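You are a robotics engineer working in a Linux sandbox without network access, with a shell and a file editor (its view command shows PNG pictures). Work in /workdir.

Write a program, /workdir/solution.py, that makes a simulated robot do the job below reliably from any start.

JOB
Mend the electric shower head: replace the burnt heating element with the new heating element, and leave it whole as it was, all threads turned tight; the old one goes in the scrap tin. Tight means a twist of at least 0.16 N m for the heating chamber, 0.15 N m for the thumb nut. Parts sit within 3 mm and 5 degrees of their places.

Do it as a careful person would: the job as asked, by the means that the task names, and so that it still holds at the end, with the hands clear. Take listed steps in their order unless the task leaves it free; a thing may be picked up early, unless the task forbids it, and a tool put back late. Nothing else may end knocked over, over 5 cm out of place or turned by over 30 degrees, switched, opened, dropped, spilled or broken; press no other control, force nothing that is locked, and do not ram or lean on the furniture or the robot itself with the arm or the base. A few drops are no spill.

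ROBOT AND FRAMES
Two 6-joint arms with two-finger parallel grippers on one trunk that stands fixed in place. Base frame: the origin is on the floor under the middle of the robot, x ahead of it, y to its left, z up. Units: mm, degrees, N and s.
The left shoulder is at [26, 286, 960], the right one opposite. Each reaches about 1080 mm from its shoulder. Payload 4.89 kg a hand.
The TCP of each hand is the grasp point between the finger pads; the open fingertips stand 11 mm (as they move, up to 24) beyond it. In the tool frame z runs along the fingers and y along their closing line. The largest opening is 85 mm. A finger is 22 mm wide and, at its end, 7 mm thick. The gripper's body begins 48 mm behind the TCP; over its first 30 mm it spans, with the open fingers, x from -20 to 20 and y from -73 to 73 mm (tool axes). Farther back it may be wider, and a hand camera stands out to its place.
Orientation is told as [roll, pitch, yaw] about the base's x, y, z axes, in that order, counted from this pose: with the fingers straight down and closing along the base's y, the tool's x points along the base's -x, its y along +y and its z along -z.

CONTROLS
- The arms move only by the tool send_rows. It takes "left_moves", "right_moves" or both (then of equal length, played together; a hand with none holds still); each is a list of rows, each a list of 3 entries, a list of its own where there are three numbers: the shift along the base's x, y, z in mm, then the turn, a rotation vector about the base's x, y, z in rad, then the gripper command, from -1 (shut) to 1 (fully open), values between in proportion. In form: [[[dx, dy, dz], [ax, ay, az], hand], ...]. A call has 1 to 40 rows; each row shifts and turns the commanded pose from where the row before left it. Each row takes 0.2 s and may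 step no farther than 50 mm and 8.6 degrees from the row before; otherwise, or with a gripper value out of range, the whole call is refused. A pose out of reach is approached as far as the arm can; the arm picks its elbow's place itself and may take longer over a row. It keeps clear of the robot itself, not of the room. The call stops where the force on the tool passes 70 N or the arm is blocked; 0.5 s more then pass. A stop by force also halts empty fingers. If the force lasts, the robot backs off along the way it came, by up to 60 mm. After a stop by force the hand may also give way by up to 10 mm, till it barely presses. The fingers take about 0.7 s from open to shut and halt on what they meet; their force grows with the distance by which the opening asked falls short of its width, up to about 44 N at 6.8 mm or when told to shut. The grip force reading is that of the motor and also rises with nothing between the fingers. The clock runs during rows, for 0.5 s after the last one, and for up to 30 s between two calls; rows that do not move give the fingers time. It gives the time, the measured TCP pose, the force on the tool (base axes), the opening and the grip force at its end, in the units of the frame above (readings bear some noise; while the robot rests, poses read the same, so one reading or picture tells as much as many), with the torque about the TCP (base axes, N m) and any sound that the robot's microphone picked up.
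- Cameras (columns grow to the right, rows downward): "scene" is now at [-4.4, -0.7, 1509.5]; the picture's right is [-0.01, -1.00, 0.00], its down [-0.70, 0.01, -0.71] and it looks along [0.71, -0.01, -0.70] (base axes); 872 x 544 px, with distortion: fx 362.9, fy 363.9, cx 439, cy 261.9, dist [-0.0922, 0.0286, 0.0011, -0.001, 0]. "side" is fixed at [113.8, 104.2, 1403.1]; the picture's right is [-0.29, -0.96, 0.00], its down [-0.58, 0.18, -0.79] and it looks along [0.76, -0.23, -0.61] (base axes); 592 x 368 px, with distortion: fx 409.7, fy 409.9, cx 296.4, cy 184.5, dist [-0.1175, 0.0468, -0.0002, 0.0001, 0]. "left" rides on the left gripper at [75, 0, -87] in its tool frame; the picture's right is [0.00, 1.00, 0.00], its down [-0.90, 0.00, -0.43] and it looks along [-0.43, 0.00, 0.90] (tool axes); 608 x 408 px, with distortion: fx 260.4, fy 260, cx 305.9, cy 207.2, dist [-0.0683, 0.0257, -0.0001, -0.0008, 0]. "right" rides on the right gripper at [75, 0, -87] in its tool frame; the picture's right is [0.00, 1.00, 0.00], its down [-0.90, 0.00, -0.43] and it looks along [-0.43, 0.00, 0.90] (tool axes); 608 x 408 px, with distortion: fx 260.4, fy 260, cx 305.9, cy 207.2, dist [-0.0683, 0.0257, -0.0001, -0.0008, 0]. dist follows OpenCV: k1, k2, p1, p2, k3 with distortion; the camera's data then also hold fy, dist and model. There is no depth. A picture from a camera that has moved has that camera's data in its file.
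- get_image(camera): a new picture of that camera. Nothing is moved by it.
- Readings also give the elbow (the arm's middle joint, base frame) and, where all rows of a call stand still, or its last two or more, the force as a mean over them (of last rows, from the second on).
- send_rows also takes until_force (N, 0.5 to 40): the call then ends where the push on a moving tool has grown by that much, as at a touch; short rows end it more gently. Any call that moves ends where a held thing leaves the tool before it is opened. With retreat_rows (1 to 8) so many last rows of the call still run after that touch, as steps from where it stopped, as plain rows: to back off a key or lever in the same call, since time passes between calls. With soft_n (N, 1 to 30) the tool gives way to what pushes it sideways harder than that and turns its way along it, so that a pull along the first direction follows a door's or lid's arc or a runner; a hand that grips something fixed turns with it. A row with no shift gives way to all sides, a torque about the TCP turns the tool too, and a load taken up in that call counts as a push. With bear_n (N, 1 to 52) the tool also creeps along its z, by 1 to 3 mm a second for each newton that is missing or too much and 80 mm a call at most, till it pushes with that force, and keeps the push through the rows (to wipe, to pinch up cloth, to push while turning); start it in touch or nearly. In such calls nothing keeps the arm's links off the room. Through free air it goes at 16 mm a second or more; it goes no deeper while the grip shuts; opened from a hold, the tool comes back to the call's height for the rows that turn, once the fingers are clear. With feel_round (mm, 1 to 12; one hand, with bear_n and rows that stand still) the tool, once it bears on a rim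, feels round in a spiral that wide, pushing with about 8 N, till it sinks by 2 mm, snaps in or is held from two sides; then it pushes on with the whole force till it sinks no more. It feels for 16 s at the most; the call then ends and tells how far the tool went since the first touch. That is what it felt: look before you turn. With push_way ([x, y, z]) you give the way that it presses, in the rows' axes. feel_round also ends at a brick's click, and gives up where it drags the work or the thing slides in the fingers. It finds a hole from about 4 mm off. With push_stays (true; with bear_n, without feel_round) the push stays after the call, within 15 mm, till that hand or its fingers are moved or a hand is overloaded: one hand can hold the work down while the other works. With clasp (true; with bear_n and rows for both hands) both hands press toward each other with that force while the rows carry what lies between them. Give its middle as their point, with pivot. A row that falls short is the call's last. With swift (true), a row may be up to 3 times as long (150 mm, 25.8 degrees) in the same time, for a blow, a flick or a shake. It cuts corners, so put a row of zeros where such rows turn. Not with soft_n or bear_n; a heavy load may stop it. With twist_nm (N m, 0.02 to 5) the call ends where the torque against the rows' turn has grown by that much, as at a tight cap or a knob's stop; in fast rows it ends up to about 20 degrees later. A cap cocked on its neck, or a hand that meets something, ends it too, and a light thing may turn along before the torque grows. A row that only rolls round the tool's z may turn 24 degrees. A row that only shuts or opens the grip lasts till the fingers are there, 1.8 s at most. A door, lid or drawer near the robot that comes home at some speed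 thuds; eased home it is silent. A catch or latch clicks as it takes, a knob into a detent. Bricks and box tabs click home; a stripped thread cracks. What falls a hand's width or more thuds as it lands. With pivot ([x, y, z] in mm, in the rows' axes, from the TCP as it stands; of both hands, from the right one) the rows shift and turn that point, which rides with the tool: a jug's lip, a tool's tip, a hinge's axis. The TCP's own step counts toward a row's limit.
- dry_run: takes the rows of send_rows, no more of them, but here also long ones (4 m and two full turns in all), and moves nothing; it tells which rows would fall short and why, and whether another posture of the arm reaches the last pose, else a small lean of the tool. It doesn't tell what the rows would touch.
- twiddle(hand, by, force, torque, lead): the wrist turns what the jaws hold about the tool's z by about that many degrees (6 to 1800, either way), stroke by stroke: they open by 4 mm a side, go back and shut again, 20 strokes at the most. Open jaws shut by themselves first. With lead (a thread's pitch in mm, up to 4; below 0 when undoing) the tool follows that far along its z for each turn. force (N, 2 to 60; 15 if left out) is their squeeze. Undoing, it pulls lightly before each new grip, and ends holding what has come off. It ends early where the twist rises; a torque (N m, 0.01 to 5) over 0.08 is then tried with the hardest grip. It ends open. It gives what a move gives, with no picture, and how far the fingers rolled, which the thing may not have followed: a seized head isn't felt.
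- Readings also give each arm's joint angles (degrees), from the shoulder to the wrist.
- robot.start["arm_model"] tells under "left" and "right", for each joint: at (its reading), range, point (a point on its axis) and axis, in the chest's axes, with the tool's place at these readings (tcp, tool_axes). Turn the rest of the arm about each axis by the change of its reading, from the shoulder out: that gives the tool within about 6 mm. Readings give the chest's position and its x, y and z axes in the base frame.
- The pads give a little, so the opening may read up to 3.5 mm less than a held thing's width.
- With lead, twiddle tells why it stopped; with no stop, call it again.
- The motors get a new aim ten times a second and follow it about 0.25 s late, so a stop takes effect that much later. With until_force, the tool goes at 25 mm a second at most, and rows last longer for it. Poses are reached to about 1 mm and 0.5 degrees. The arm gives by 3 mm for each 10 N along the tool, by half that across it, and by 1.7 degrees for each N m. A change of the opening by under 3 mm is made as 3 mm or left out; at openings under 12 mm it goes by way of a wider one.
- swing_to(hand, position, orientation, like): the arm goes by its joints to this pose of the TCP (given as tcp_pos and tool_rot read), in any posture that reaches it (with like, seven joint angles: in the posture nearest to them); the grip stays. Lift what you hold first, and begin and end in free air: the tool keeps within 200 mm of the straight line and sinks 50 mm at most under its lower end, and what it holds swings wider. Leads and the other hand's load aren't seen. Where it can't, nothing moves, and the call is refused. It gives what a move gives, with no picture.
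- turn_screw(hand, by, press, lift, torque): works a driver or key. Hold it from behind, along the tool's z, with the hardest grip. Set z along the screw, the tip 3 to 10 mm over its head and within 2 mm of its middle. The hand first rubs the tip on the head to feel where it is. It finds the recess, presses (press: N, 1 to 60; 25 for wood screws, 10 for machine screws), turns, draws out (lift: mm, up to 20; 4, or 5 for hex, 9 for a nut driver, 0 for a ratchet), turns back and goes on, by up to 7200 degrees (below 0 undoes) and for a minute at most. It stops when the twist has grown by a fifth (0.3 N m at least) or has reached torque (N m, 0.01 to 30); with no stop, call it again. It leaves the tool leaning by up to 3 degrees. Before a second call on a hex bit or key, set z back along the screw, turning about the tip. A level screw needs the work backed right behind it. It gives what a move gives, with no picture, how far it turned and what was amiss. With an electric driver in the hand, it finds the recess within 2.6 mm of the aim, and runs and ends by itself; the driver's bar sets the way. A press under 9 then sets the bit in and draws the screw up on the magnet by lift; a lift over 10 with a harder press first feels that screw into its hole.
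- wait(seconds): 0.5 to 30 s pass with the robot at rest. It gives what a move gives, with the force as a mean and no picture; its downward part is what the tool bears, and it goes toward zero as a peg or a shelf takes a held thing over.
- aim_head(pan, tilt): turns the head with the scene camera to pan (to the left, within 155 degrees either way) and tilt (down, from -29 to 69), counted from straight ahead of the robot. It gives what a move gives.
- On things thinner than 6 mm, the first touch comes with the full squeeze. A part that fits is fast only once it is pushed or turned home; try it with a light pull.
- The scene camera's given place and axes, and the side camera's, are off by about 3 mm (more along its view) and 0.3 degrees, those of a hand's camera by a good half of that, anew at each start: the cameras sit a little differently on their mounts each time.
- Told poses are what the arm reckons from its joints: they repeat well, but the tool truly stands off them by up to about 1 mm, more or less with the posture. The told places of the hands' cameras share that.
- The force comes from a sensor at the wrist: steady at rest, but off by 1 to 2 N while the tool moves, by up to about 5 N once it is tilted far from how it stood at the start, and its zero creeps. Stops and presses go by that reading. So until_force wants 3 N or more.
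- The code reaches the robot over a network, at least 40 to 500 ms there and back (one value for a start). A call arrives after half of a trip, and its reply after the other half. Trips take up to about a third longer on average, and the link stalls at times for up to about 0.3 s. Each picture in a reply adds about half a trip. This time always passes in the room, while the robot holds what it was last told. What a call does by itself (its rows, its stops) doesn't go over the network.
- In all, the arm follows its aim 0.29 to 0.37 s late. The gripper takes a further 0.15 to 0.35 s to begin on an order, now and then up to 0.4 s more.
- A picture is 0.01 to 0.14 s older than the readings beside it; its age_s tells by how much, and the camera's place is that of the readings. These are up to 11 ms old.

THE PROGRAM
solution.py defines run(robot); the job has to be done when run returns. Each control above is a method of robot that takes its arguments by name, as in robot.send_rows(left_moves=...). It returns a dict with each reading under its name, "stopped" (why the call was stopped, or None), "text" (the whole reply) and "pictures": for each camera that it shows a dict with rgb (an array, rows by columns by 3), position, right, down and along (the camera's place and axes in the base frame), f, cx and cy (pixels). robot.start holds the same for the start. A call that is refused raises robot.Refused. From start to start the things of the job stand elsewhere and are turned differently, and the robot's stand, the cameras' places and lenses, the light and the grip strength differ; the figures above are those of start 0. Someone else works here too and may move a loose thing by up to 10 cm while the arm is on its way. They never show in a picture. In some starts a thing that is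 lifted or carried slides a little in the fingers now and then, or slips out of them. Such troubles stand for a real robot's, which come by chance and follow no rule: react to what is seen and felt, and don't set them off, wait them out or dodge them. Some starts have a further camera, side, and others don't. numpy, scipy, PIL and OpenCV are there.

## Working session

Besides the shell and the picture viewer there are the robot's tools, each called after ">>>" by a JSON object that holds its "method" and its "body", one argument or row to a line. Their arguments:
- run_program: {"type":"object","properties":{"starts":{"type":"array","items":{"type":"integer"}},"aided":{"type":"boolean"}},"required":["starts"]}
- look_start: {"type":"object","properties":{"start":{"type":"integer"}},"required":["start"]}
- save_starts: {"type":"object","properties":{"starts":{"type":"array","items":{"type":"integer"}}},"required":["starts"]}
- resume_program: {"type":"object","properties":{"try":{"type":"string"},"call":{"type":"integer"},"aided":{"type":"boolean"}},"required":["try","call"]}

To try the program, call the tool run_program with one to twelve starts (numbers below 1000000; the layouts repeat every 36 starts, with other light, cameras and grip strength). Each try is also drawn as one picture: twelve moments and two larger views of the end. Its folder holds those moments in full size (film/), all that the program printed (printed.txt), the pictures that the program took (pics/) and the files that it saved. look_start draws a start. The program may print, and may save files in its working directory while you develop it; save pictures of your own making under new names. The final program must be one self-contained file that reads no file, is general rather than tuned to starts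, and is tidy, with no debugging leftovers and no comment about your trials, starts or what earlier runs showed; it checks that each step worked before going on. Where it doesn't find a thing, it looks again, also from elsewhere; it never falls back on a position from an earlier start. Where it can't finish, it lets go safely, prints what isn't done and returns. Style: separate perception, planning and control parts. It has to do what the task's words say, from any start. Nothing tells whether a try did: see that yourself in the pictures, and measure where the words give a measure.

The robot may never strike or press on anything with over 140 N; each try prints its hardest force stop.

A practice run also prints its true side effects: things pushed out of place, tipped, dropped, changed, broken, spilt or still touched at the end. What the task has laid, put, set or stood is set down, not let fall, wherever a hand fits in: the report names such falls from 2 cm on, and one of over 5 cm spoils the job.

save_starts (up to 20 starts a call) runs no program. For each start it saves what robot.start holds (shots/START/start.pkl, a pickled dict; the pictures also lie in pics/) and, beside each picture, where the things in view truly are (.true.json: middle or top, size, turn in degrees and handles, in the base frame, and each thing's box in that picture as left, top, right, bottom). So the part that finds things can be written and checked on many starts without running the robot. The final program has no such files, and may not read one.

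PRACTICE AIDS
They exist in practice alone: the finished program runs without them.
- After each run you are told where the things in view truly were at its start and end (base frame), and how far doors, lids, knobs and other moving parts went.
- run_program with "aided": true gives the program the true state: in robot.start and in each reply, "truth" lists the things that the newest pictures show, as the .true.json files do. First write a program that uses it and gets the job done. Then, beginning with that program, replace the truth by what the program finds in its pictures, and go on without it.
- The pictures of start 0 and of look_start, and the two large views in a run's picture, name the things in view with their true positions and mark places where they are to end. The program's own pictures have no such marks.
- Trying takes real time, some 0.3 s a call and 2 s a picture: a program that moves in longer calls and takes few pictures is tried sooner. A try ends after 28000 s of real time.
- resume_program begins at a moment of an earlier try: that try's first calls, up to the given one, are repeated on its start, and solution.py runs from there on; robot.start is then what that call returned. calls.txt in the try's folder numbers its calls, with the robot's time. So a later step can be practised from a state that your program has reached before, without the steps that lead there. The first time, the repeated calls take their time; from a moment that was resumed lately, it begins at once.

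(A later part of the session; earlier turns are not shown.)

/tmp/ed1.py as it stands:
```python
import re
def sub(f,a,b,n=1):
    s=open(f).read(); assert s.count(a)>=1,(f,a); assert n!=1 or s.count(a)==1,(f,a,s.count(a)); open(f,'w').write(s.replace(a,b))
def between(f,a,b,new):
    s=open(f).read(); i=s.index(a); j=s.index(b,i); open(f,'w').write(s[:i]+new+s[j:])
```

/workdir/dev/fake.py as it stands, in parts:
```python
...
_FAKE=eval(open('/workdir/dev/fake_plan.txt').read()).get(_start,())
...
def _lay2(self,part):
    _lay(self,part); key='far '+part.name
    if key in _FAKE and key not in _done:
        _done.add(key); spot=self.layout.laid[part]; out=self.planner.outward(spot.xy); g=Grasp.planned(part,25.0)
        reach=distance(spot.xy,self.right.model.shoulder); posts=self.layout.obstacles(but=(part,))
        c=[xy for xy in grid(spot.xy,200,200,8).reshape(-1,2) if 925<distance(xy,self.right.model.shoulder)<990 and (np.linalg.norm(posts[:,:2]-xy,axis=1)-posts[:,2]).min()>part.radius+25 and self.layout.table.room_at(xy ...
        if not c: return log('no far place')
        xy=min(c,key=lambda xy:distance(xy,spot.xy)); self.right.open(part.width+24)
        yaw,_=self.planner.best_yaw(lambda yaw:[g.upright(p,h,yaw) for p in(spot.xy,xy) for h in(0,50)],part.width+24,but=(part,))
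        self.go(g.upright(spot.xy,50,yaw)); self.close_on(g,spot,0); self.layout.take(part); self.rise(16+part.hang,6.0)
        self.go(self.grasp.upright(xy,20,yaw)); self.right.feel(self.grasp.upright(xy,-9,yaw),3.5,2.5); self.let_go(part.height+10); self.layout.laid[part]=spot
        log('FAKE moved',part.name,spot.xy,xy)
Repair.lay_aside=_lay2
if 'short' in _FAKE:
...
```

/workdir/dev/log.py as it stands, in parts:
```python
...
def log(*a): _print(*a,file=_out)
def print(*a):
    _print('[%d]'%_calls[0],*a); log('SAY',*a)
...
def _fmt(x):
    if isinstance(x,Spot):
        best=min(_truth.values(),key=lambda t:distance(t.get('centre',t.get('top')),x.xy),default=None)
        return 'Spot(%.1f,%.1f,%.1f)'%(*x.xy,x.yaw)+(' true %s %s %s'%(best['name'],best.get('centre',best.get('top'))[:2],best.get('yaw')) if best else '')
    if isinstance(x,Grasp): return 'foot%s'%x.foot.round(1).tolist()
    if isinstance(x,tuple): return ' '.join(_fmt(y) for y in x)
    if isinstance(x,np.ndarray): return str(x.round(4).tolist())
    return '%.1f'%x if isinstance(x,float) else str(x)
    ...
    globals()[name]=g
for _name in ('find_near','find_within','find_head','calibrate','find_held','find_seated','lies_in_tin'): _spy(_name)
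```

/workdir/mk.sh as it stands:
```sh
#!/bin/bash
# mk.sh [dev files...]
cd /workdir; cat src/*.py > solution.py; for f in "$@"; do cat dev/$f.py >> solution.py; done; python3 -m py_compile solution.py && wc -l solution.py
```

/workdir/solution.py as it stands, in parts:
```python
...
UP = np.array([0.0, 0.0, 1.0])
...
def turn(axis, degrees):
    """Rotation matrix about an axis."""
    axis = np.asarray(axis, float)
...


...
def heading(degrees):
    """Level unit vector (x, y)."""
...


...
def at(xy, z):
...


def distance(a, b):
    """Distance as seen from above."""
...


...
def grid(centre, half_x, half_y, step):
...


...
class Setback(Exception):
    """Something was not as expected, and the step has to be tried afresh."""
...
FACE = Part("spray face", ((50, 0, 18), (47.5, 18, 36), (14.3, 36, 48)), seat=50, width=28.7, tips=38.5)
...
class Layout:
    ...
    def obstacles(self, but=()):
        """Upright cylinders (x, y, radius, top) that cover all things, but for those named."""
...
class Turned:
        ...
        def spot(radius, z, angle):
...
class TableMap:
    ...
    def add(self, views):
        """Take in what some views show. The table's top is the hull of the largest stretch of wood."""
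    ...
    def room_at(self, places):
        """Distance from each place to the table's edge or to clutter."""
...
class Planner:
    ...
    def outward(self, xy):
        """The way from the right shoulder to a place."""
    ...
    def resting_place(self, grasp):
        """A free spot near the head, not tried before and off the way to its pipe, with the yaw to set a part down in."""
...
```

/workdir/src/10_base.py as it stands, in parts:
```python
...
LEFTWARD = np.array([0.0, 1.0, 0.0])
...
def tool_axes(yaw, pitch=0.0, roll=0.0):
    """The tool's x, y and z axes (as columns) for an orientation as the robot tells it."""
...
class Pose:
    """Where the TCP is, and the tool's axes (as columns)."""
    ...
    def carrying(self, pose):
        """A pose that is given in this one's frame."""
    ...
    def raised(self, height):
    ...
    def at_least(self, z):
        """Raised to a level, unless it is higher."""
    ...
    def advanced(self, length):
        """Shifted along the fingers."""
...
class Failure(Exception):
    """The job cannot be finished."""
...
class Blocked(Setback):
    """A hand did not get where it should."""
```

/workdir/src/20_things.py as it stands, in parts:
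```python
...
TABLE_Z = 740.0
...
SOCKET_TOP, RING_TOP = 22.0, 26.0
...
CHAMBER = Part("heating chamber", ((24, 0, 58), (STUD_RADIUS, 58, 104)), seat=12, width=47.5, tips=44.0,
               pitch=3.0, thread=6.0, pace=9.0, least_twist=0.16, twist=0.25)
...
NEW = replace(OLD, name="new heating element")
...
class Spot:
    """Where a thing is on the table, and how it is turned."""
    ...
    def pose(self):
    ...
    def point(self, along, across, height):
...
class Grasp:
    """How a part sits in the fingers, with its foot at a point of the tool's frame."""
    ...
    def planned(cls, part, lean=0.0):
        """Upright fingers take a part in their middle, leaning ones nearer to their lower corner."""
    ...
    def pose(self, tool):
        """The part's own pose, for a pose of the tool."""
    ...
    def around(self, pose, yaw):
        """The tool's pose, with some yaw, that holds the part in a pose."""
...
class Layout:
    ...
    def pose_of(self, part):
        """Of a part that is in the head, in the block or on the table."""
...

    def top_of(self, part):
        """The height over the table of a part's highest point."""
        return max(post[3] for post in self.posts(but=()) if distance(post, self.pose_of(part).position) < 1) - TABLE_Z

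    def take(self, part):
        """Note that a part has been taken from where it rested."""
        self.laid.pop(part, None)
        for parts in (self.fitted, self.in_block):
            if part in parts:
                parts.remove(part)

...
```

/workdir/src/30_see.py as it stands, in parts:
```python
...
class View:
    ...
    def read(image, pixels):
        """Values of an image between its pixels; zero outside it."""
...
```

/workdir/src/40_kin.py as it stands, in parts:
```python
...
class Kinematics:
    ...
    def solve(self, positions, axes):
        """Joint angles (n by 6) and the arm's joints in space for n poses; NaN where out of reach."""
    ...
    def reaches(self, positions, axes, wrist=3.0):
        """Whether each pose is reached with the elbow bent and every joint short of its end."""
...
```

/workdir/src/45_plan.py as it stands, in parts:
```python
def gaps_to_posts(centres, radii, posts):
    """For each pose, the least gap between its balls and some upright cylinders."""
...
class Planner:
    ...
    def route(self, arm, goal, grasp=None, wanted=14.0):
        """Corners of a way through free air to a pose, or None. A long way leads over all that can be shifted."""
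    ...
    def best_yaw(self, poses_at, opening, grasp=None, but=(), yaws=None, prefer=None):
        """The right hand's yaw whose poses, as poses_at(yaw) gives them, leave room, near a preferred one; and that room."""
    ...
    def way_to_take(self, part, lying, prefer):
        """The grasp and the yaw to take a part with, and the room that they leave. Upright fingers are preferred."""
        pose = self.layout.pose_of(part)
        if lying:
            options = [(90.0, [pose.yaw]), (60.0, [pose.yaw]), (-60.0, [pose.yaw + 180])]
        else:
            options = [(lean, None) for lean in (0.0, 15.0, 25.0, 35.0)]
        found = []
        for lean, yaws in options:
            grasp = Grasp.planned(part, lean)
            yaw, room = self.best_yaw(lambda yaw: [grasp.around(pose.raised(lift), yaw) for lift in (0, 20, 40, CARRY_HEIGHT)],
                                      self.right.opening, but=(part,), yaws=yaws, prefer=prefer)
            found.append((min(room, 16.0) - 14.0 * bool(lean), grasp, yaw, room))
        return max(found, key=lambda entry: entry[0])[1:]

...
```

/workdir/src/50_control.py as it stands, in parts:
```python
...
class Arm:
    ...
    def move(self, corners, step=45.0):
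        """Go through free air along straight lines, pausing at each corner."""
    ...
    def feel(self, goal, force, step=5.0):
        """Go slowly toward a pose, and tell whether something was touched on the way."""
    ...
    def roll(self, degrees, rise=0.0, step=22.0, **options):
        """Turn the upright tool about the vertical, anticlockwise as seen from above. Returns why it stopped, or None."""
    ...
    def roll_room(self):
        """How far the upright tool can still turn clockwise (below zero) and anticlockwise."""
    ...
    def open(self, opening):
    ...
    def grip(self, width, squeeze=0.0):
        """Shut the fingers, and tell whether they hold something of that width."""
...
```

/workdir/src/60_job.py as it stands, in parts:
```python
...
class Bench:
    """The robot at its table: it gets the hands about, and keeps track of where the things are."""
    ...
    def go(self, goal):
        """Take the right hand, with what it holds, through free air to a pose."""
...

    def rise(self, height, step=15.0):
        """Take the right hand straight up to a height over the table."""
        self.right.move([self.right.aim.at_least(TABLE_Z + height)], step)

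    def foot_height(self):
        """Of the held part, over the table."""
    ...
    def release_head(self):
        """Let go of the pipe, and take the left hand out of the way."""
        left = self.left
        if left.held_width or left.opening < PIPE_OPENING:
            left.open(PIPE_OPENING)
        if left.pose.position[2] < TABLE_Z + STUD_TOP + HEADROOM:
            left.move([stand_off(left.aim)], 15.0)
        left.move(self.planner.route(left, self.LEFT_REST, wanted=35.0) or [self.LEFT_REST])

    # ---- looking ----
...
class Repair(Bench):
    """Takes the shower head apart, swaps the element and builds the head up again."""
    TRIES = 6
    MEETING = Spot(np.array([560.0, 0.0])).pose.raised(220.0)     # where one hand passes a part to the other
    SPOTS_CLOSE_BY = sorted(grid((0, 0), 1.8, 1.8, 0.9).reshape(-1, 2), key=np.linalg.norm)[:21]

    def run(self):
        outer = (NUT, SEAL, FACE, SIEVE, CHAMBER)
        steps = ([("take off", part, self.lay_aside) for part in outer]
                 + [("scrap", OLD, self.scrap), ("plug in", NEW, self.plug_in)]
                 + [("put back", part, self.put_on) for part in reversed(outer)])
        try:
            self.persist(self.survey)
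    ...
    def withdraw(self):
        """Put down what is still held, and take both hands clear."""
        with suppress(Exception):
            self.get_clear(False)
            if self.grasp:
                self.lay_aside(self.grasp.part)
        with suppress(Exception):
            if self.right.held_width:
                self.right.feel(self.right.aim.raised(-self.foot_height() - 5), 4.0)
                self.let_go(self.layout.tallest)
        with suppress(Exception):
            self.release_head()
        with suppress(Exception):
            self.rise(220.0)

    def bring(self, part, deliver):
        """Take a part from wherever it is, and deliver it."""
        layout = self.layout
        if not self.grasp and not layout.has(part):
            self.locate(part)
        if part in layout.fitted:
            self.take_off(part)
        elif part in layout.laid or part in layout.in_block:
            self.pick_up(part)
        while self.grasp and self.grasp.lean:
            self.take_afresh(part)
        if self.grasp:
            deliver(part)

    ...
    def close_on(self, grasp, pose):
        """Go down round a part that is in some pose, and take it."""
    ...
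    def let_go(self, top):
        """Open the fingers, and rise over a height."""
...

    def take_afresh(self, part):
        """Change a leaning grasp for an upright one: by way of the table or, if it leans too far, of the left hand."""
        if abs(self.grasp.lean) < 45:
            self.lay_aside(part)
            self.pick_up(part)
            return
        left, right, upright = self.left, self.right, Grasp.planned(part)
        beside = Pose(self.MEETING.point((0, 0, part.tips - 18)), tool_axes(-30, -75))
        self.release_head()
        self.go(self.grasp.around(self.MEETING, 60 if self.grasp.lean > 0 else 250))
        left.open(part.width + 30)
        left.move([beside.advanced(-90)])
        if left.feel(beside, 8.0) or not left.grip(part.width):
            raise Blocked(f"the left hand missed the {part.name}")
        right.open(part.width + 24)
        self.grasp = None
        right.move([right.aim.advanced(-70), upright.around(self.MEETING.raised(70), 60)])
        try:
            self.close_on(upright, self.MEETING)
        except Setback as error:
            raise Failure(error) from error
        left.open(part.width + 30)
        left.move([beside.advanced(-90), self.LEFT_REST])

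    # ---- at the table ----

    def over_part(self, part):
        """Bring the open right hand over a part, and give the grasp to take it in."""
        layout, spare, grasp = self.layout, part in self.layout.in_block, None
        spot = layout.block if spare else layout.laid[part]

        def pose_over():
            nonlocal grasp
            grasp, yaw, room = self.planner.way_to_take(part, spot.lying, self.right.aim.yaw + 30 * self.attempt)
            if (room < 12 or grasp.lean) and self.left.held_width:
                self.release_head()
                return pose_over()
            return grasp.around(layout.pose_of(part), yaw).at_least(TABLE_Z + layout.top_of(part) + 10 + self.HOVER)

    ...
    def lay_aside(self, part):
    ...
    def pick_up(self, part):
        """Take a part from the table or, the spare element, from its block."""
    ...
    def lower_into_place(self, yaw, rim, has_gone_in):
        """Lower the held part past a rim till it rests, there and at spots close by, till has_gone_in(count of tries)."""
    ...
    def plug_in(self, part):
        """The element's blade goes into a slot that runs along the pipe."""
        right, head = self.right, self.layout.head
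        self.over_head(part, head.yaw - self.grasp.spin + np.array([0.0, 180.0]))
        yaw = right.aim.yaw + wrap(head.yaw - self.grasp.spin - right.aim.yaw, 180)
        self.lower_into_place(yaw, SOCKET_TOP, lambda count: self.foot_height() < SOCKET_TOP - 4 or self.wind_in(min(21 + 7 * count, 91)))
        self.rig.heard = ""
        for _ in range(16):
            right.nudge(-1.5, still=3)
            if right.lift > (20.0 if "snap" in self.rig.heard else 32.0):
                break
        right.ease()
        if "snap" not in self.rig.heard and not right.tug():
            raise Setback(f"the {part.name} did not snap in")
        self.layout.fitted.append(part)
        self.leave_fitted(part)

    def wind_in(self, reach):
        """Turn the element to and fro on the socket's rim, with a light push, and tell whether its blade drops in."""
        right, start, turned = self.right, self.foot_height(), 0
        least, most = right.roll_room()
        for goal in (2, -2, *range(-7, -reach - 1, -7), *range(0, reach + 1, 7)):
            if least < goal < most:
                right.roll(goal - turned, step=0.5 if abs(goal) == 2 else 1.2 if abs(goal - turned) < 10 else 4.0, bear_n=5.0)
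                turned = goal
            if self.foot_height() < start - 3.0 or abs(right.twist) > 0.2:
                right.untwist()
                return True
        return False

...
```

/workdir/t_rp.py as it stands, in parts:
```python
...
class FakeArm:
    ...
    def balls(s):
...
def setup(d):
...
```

```bash
cd /workdir && cat > /tmp/e6.py <<'EOF'
exec(open('/tmp/ed1.py').read())
J,T='src/60_job.py','src/20_things.py'
between(T,'    def top_of(','    def take(self, part):','')
sub(J,"grasp.around(layout.pose_of(part), yaw).at_least(TABLE_Z + layout.top_of(part) + 10 + self.HOVER)","grasp.around(layout.pose_of(part), yaw).raised(part.height + 10 + self.HOVER - part.hang)")
EOF
python3 /tmp/e6.py; cat > t_ho.py <<'EOF'
from t_rp import *
L,P,arms=setup('runs/022_start20'); L.table.clutter=np.zeros((0,4))
for x,y in ((560,0),(640,0),(640,-80),(720,-80)):
  for beta,pitch in ((-30,-90),(-45,-90),(-60,-90),(-45,-105),(-60,-105),(-75,-110)):
    M=Spot(np.array([x,y],float)).pose.raised(260); out=[]
    for part in (NEW,CHAMBER):
        arms['left'].pose=Pose(M.point((0,0,part.tips-20)),tool_axes(beta,pitch)); arms['left'].opening=part.width+24
        if not P.left.model.reaches(arms['left'].pose.position,arms['left'].pose.axes)[0]: break
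        for lean in (90,60,-60,0):
            g=Grasp.planned(part,lean); yaws=np.arange(-180,180,10.)
            gaps=np.array([P.gaps(P.right,[g.around(M.raised(l),yaw) for l in (0,70)],part.width+24).min() for yaw in yaws])
            out.append('%d:%.0f@%d(n%d)'%(lean,gaps.max(),yaws[gaps.argmax()],(gaps>-8).sum()))
    print(x,y,beta,pitch,P.left.model.solve(arms['left'].pose.position,arms['left'].pose.axes)[0].round()[0].tolist(),' '.join(out))
EOF
python3 t_ho.py
```

```text
560 0 -30 -90 [27.0, 38.0, 122.0, 250.0, 87.0, -0.0] 90:-12@40(n0) 60:9@50(n13) -60:9@-130(n12) 0:8@60(n35) 90:-12@50(n0) 60:5@70(n12) -60:5@-110(n12) 0:5@90(n35)
560 0 -45 -90 [18.0, 38.0, 123.0, 251.0, 63.0, -0.0] 90:-7@70(n1) 60:7@40(n14) -60:7@-140(n12) 0:6@-140(n35) 90:-10@70(n0) 60:6@60(n13) -60:6@-120(n12) 0:4@-160(n35)
560 0 -60 -90 [11.0, 39.0, 119.0, 249.0, 41.0, -0.0] 90:-5@70(n2) 60:9@20(n16) -60:3@-140(n14) 0:8@30(n35) 90:-5@70(n2) 60:5@40(n15) -60:5@-140(n13) 0:5@-180(n35)
560 0 -45 -105 [19.0, 49.0, 115.0, 271.0, 65.0, 7.0] 
560 0 -60 -105 [12.0, 50.0, 110.0, 272.0, 44.0, 16.0] 
560 0 -75 -110 [8.0, 55.0, 97.0, 284.0, 30.0, 38.0] 
640 0 -30 -90 [23.0, 42.0, 112.0, 244.0, 83.0, -0.0] 90:-12@40(n0) 60:9@50(n11) -60:9@-130(n10) 0:8@60(n34) 90:-12@50(n0) 60:5@70(n10) -60:5@-110(n10) 0:5@90(n34)
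640 0 -45 -90 [15.0, 42.0, 111.0, 244.0, 60.0, -0.0] 90:-7@70(n1) 60:7@40(n12) -60:7@-140(n10) 0:6@-140(n34) 90:-10@70(n0) 60:6@60(n11) -60:6@-120(n10) 0:4@-110(n34)
640 0 -60 -90 [9.0, 44.0, 107.0, 241.0, 39.0, -0.0] 90:-5@70(n2) 60:9@20(n14) -60:3@-140(n12) 0:8@30(n34) 90:-5@70(n2) 60:5@40(n13) -60:5@-140(n11) 0:5@60(n34)
640 0 -45 -105 [16.0, 52.0, 104.0, 263.0, 62.0, 8.0] 90:-1@70(n4) 60:10@50(n16) -60:10@-130(n14) 0:9@-140(n34) 90:1@30(n6) 60:16@50(n16) -60:16@-130(n14) 0:16@-120(n34)
640 0 -60 -105 [10.0, 54.0, 97.0, 264.0, 42.0, 17.0] 90:-0@60(n7) 60:10@30(n16) -60:9@-140(n15) 0:11@30(n34) 90:1@70(n6) 60:15@40(n16) -60:15@-140(n15) 0:16@30(n34)
640 0 -75 -110 [7.0, 60.0, 82.0, 276.0, 29.0, 40.0] 
640 -80 -30 -90 [31.0, 46.0, 102.0, 238.0, 91.0, -0.0] 90:-12@40(n0) 60:9@50(n12) -60:9@-130(n12) 0:8@-120(n35) 90:-12@50(n0) 60:5@70(n11) -60:5@-110(n11) 0:5@90(n35)
640 -80 -45 -90 [24.0, 45.0, 103.0, 239.0, 69.0, -0.0] 90:-12@60(n0) 60:7@40(n13) -60:7@-140(n12) 0:6@-140(n35) 90:-11@30(n0) 60:6@60(n12) -60:6@-120(n12) 0:4@-110(n35)
640 -80 -60 -90 [18.0, 47.0, 100.0, 236.0, 48.0, -0.0] 90:-7@60(n1) 60:9@20(n15) -60:5@-150(n13) 0:8@-150(n35) 90:-7@60(n1) 60:5@40(n14) -60:5@-140(n12) 0:5@-120(n35)
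640 -80 -45 -105 [24.0, 55.0, 95.0, 256.0, 70.0, 6.0] 90:-5@30(n3) 60:10@50(n19) -60:10@-130(n21) 0:9@-140(n35) 90:1@30(n5) 60:16@50(n19) -60:16@-130(n21) 0:16@-150(n35)
640 -80 -60 -105 [19.0, 56.0, 91.0, 257.0, 50.0, 13.0] 90:-0@60(n6) 60:10@30(n18) -60:10@-150(n21) 0:11@-150(n35) 90:-1@60(n5) 60:15@40(n18) -60:15@-140(n21) 0:16@-150(n35)
640 -80 -75 -110 [15.0, 63.0, 76.0, 265.0, 36.0, 30.0] 90:1@50(n9) 60:11@20(n18) -60:10@-150(n19) 0:9@-170(n35) 90:3@0(n9) 60:19@20(n18) -60:18@-180(n19) 0:20@10(n35)
720 -80 -30 -90 [27.0, 51.0, 91.0, 231.0, 87.0, -0.0] 90:-12@40(n0) 60:9@50(n10) -60:9@-130(n10) 0:8@-120(n34) 90:-12@50(n0) 60:5@70(n9) -60:5@-110(n9) 0:5@90(n34)
720 -80 -45 -90 [21.0, 51.0, 91.0, 231.0, 66.0, -0.0] 90:-12@60(n0) 60:7@40(n11) -60:7@-140(n10) 0:6@-140(n34) 90:-11@30(n0) 60:6@60(n10) -60:6@-120(n10) 0:4@-110(n34)
720 -80 -60 -90 [16.0, 53.0, 86.0, 229.0, 46.0, -0.0] 90:-7@60(n1) 60:9@20(n13) -60:5@-150(n11) 0:8@-150(n34) 90:-7@60(n1) 60:5@40(n12) -60:5@-140(n10) 0:5@-120(n34)
720 -80 -45 -105 [21.0, 60.0, 82.0, 248.0, 67.0, 7.0] 90:-5@30(n3) 60:10@50(n16) -60:10@-130(n18) 0:9@-140(n34) 90:1@30(n5) 60:16@50(n16) -60:16@-130(n18) 0:16@-150(n34)
720 -80 -60 -105 [16.0, 62.0, 76.0, 248.0, 48.0, 14.0] 90:-0@60(n6) 60:10@30(n16) -60:10@-150(n18) 0:11@-150(n34) 90:-1@60(n5) 60:15@40(n16) -60:15@-140(n18) 0:16@-150(n34)
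720 -80 -75 -110 [13.0, 71.0, 57.0, 255.0, 34.0, 32.0] 90:1@50(n9) 60:11@20(n18) -60:10@-150(n18) 0:9@10(n34) 90:3@0(n9) 60:19@20(n18) -60:18@-180(n18) 0:20@10(n34)
```

```bash
cd /workdir && cat > /tmp/e7.py <<'EOF'
exec(open('/tmp/ed1.py').read())
J,P='src/60_job.py','src/45_plan.py'
sub(P,"options = [(90.0, [pose.yaw]), (60.0, [pose.yaw]), (-60.0, [pose.yaw + 180])]","options = [(lean, [pose.yaw + 180 * (lean < 0)]) for lean in (60.0, -60.0, 78.0, -78.0)]")
sub(J,'''    MEETING = Spot(np.array([560.0, 0.0])).pose.raised(220.0)     # where one hand passes a part to the other
''','''    MEETING = Spot(np.array([660.0, -80.0])).pose.raised(280.0)     # where one hand passes a part to the other
''')
between(J,'    def take_afresh(self','    # ---- at the table ----','''    def take_afresh(self, part):
        """Change a leaning grasp for an upright one: by way of the table or, if it leans too far, of the left hand."""
        left, right, upright = self.left, self.right, Grasp.planned(part)
        if abs(self.grasp.lean) < 45:
            self.lay_aside(part)
            self.pick_up(part)
            return
        self.release_head()
        self.rise(self.OVERVIEW)
        self.go(Pose(self.MEETING.point((0, -200, 120)), right.aim.axes))
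        left.open(part.width + 30)
        left.move([Pose(self.MEETING.point((0, 0, part.tips - 20)), tool_axes(-45, -105))])
        self.over_meeting(self.grasp)
        if right.feel(self.grasp.around(self.MEETING, right.aim.yaw), 8.0) or not left.grip(part.width):
            raise Blocked(f"the left hand missed the {part.name}")
        self.let_go(right.aim.position[2] - TABLE_Z + 30)
        try:
            self.over_meeting(upright)
            self.close_on(upright, self.MEETING)
        except Setback as error:
            raise Failure(error) from error
        left.open(part.width + 30)
        left.move([left.aim.advanced(-80), self.LEFT_REST])

    def over_meeting(self, grasp):
        """Bring the right hand over the place where the left one waits."""
        def column(yaw):
            return [grasp.around(self.MEETING.raised(lift), yaw) for lift in (0, 70)]

        self.go(column(self.planner.best_yaw(column, grasp.part.width + 16)[0])[-1])

''')
between(J,'        least, most = right.roll_room()\n','            if self.foot_height() < start - 3.0','''        least, most = right.roll_room()
        least = int(np.clip(-reach, least, most - 2 * reach))
        for goal in (2, -2, *range(-7, least - 1, -7), *range(0, least + 2 * reach + 1, 7)):
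            right.roll(goal - turned, step=0.5 if abs(goal) == 2 else 1.2 if abs(goal - turned) < 10 else 4.0, bear_n=5.0)
            turned = goal
''')
sub(J,'''        self.lower_into_place(yaw, SOCKET_TOP, lambda count: self.foot_height() < SOCKET_TOP - 4 or self.wind_in(min(21 + 7 * count, 91)))
''','''        self.lower_into_place(yaw, SOCKET_TOP, lambda count: self.foot_height() < SOCKET_TOP - 4
                              or self.wind_in(91 if self.attempt or count > 4 else 21))
''')
sub(J,'''        with suppress(Exception):
            if self.right.held_width:
                self.right.feel(self.right.aim.raised(-self.foot_height() - 5), 4.0)
                self.let_go(self.layout.tallest)
        with suppress(Exception):
            self.release_head()
        with suppress(Exception):
            self.rise(220.0)
''','''        for arm in (self.right, self.left):
            with suppress(Exception):
                if arm.held_width:
                    arm.feel(arm.aim.raised(TABLE_Z - arm.aim.position[2]), 4.0)
                    arm.open(arm.opening + 20)
        self.grasp = None
        with suppress(Exception):
            self.rise(220.0)
        with suppress(Exception):
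            self.release_head()
''')
EOF
python3 /tmp/e7.py; grep -n "def withdraw" -A22 src/60_job.py
```

```text
247:    def withdraw(self):
248-        """Put down what is still held, and take both hands clear."""
249-        with suppress(Exception):
250-            self.get_clear(False)
251-            if self.grasp:
252-                self.lay_aside(self.grasp.part)
253-        for arm in (self.right, self.left):
254-            with suppress(Exception):
255-                if arm.held_width:
256-                    arm.feel(arm.aim.raised(TABLE_Z - arm.aim.position[2]), 4.0)
257-                    arm.open(arm.opening + 20)
258-        self.grasp = None
259-        with suppress(Exception):
260-            self.rise(220.0)
261-        with suppress(Exception):
262-            self.release_head()
263-
264-    def bring(self, part, deliver):
265-        """Take a part from wherever it is, and deliver it."""
266-        layout = self.layout
267-        if not self.grasp and not layout.has(part):
268-            self.locate(part)
269-        if part in layout.fitted:
```

```bash
cd /workdir && cat > /tmp/e8.py <<'EOF'
exec(open('/tmp/ed1.py').read())
J,P='src/60_job.py','src/45_plan.py'
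between(J,'    def take_afresh(self','    # ---- at the table ----','''    def stand_up(self, part):
        """Have the left hand hold a part that was taken lying, so that the right one can take it from above."""
        left, right, upright = self.left, self.right, Grasp.planned(part)
        beside = Pose(self.MEETING.point((0, 0, part.tips - 20)), tool_axes(-45, -105))
        yaw = 45 if self.grasp.lean > 0 else -135
        self.go(self.grasp.around(self.MEETING, yaw))
        left.open(part.width + 30)
        self.go_left(beside.advanced(-90))
        if left.feel(beside, 8.0) or not left.grip(part.width):
            raise Blocked(f"the left hand missed the {part.name}")
        right.open(part.width + 20)
        self.grasp = None
        right.move([right.aim.advanced(-60), upright.around(self.MEETING.raised(90), yaw)])
        self.close_on(upright, self.MEETING)
        left.open(part.width + 30)
        left.move([beside.advanced(-90)])
        self.go_left(self.LEFT_REST)

''')
sub(J,'''        while self.grasp and self.grasp.lean:
            self.take_afresh(part)
''','''        if self.grasp and abs(self.grasp.lean) > 45:
            self.stand_up(part)
        while self.grasp and self.grasp.lean:
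            self.lay_aside(part)
            self.pick_up(part)
''')
sub(J,'''        left.move(self.planner.route(left, self.LEFT_REST, wanted=35.0) or [self.LEFT_REST])
''','''        self.go_left(self.LEFT_REST)
''')
sub(J,'''    def rise(self, height''','''    def go_left(self, goal):
        """Take the left hand to a pose high over the table."""
        self.left.move(self.planner.route(self.left, goal, wanted=35.0) or [goal])

    def rise(self, height''')
between(J,'        for arm in (self.right, self.left):','    def bring(','''        with suppress(Exception):
            if self.right.held_width:
                self.right.feel(self.right.aim.raised(-self.foot_height() - 5), 4.0)
                self.let_go(self.layout.tallest)
        with suppress(Exception):
            self.release_head()
        with suppress(Exception):
            self.rise(220.0)

''')
EOF
python3 /tmp/e8.py; cat > t_ho.py <<'EOF'
from t_rp import *
L,P,arms=setup('runs/022_start20')
M=Repair.MEETING
for part in (NEW,CHAMBER):
  beside=Pose(M.point((0,0,part.tips-20)),tool_axes(-45,-105))
  for lean in (60,-60,78,-78):
    g=Grasp.planned(part,lean); yaw=45 if lean>0 else -135
    arms['left'].pose=Bench.LEFT_REST; arms['left'].opening=part.width+30; arms['right'].opening=part.width
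    arms['right'].pose=g.around(Spot(np.array([700,-300.]),yaw).pose.carrying(part.on_its_side).raised(16),yaw if lean>0 else yaw+180)
    r1=P.route(P.right,g.around(M,yaw),g); arms['right'].pose=a=g.around(M,yaw)
    r2=P.route(P.left,beside.advanced(-90),wanted=35.)
    g1=P.gaps(P.left,[beside.advanced(-d) for d in range(0,91,10)],part.width+30).min()
    arms['left'].pose=beside; arms['left'].opening=part.width; b=a.advanced(-60); c=Grasp.planned(part).around(M.raised(90),yaw)
    gl=P.right.model.glide
    print(part.name,lean,r1 and len(r1),r2 and len(r2),round(g1),[round(P.gaps(P.right,gl(u,v,5),part.width+20).min()) for u,v in((a,b),(b,c),(c,c.raised(-90)))],P.right.model.solve(a.position,a.axes)[0].round())
    # room between the part and the right hand on its way from b to c
    ps=gl(b,c,5); cs,rs=P.right.model.balls([p.position for p in ps],[p.axes for p in ps],part.width+20)
    print('    to part',gaps_to_posts(cs,rs,np.array([(*M.position[:2],r,M.position[2]+h) for r,_,h in part.steps])).min().round())
EOF
python3 t_ho.py
```

```text
new heating element 60 3 3 8 [2, 38, 1] [[  6.  13. 117. 184.  57. -22.]]
    to part 46.0
new heating element -60 3 3 8 [2, 38, 1] [[  6.  13. 117. 184.  57. 158.]]
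    to part 46.0
new heating element 78 3 3 -1 [-1, 25, 1] [[  3.  24. 120. 219.  50. -10.]]
    to part 40.0
new heating element -78 3 3 -1 [-1, 25, 1] [[  3.  24. 120. 219.  50. 170.]]
    to part 40.0
heating chamber 60 3 3 15 [12, 38, 15] [[  6.  13. 116. 183.  57. -22.]]
    to part 35.0
heating chamber -60 3 3 15 [12, 38, 15] [[  6.  13. 116. 183.  57. 158.]]
    to part 35.0
heating chamber 78 3 3 1 [5, 22, 15] [[  4.  24. 120. 218.  50. -10.]]
    to part 33.0
heating chamber -78 3 3 1 [5, 22, 15] [[  4.  24. 120. 218.  50. 170.]]
    to part 33.0
```

```bash
cd /workdir && cat > /tmp/e9.py <<'EOF'
exec(open('/tmp/ed1.py').read())
D='dev/fake.py'
between(D,"        _done.add(key); spot=self.layout.laid[part]","Repair.lay_aside=_lay2",'''        _done.add(key); L=self.layout; spot=L.laid[part]; g=Grasp.planned(part,25.0); self.release_head()
        posts=L.obstacles(but=(part,)); sh=self.right.model.shoulder
        c=[xy for xy in grid(spot.xy,260,260,8).reshape(-1,2) if _FAKE[key]<distance(xy,sh)<_FAKE[key]+25 and (np.linalg.norm(posts[:,:2]-xy,axis=1)-posts[:,2]).min()>part.radius+25 and L.table.room_at(xy)[0]>part.radius+20]
        self.right.open(part.width+24)
        for xy in sorted(c,key=lambda xy:distance(xy,spot.xy))[:200:5]:
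            y0,g0=self.planner.best_yaw(lambda yaw:[g.upright(spot.xy,h,yaw) for h in(0,50,136)],part.width+24,but=(part,))
            y1,g1=self.planner.best_yaw(lambda yaw:[g.upright(xy,h,yaw) for h in(0,50,136)],part.width+24,but=(part,))
            if min(g0,g1)>8: break
        else: return log('no far place')
        self.go(g.upright(spot.xy,95,y0)); self.close_on(g,spot.pose); L.take(part); self.rise(16+part.hang,6.0)
        self.go(self.grasp.upright(xy,20,y1)); self.right.feel(self.grasp.upright(xy,-9,y1),3.5,2.5); self.let_go(part.height+10); L.laid[part]=spot
        log('FAKE moved',part.name,spot.xy,xy)
''')
open(D,'a').write('''def _toppling(name):
    f=getattr(Repair,name)
    def g(self,part):
        key='topple '+part.name
        if key in _FAKE and key not in _done and _FAKE[key][0]==name:
            _done.add(key); right=self.right; self.release_head(); real=self.grasp
            self.grasp=Grasp.planned(FACE); spot=self.planner.resting_place(self.grasp); self.grasp=real; self.planner.tried_places.pop()
            tilt=45 if part is CHAMBER else 25
            for way in _FAKE[key][1]+np.array([0,30,-30,60,-60,90,-90,120,-120,180]):
                way=way+self.planner.outward(spot.xy); rot=turn(UP,way)@turn(LEFTWARD,tilt)
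                foot=at(spot.xy-25*heading(way),TABLE_Z+(20 if part is CHAMBER else 6))
                ok=[p for p in (real.around(Pose(foot,rot),way+f) for f in (0,180)) if self.planner.gaps(right,[p,p.advanced(-70)],part.width+30).min()>5 and self.planner.route(right,p,real)]
                if ok: break
            self.go(ok[0]); right.open(85); self.grasp=None; right.move([right.aim.advanced(-70)])
            raise Setback('FAKE topple')
        f(self,part)
    setattr(Repair,name,g)
for _name in ('lay_aside','put_on','scrap','plug_in'): _toppling(_name)
''')
sub('dev/log.py',"'find_near','find_within',","'find_near','find_part','find_within',")
sub('dev/log.py',"return 'Spot(%.1f,%.1f,%.1f)'%(*x.xy,x.yaw)","return 'Spot(%.1f,%.1f,%.1f%s)'%(*x.xy,x.yaw,' lying'*x.lying)")
EOF
python3 /tmp/e9.py; cat > dev/fake_plan.txt <<'EOF'
{20:{'head':(70,0),'far thumb nut':925}, 7:{'far seal ring':950,'far sieve disc':925}, 18:{'far spray face':950}, 0:{'far heating chamber':940},
 4:{'topple heating chamber':('lay_aside',0)}, 1:{'topple heating chamber':('put_on',180)}, 2:{'topple heating chamber':('lay_aside',90),'topple burnt heating element':('scrap',-90)},
 5:{'topple burnt heating element':('scrap',180),'topple new heating element':('plug_in',0)}, 9:{'topple new heating element':('plug_in',90)},
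 3:{'topple new heating element':('plug_in',180),'slip heating chamber':('put_on',.3)}, 6:{'slip burnt heating element':('scrap',.5),'slip heating chamber':('lay_aside',.8)},
 10:{'slip sieve disc':('lay_aside',.6),'slip seal ring':('lay_aside',.6),'slip thumb nut':('put_on',.3),'slip spray face':('put_on',.3)}}
EOF
./mk.sh log fake; python3 -m pyflakes solution.py 2>/dev/null | head
```

```text
2088 solution.py
```

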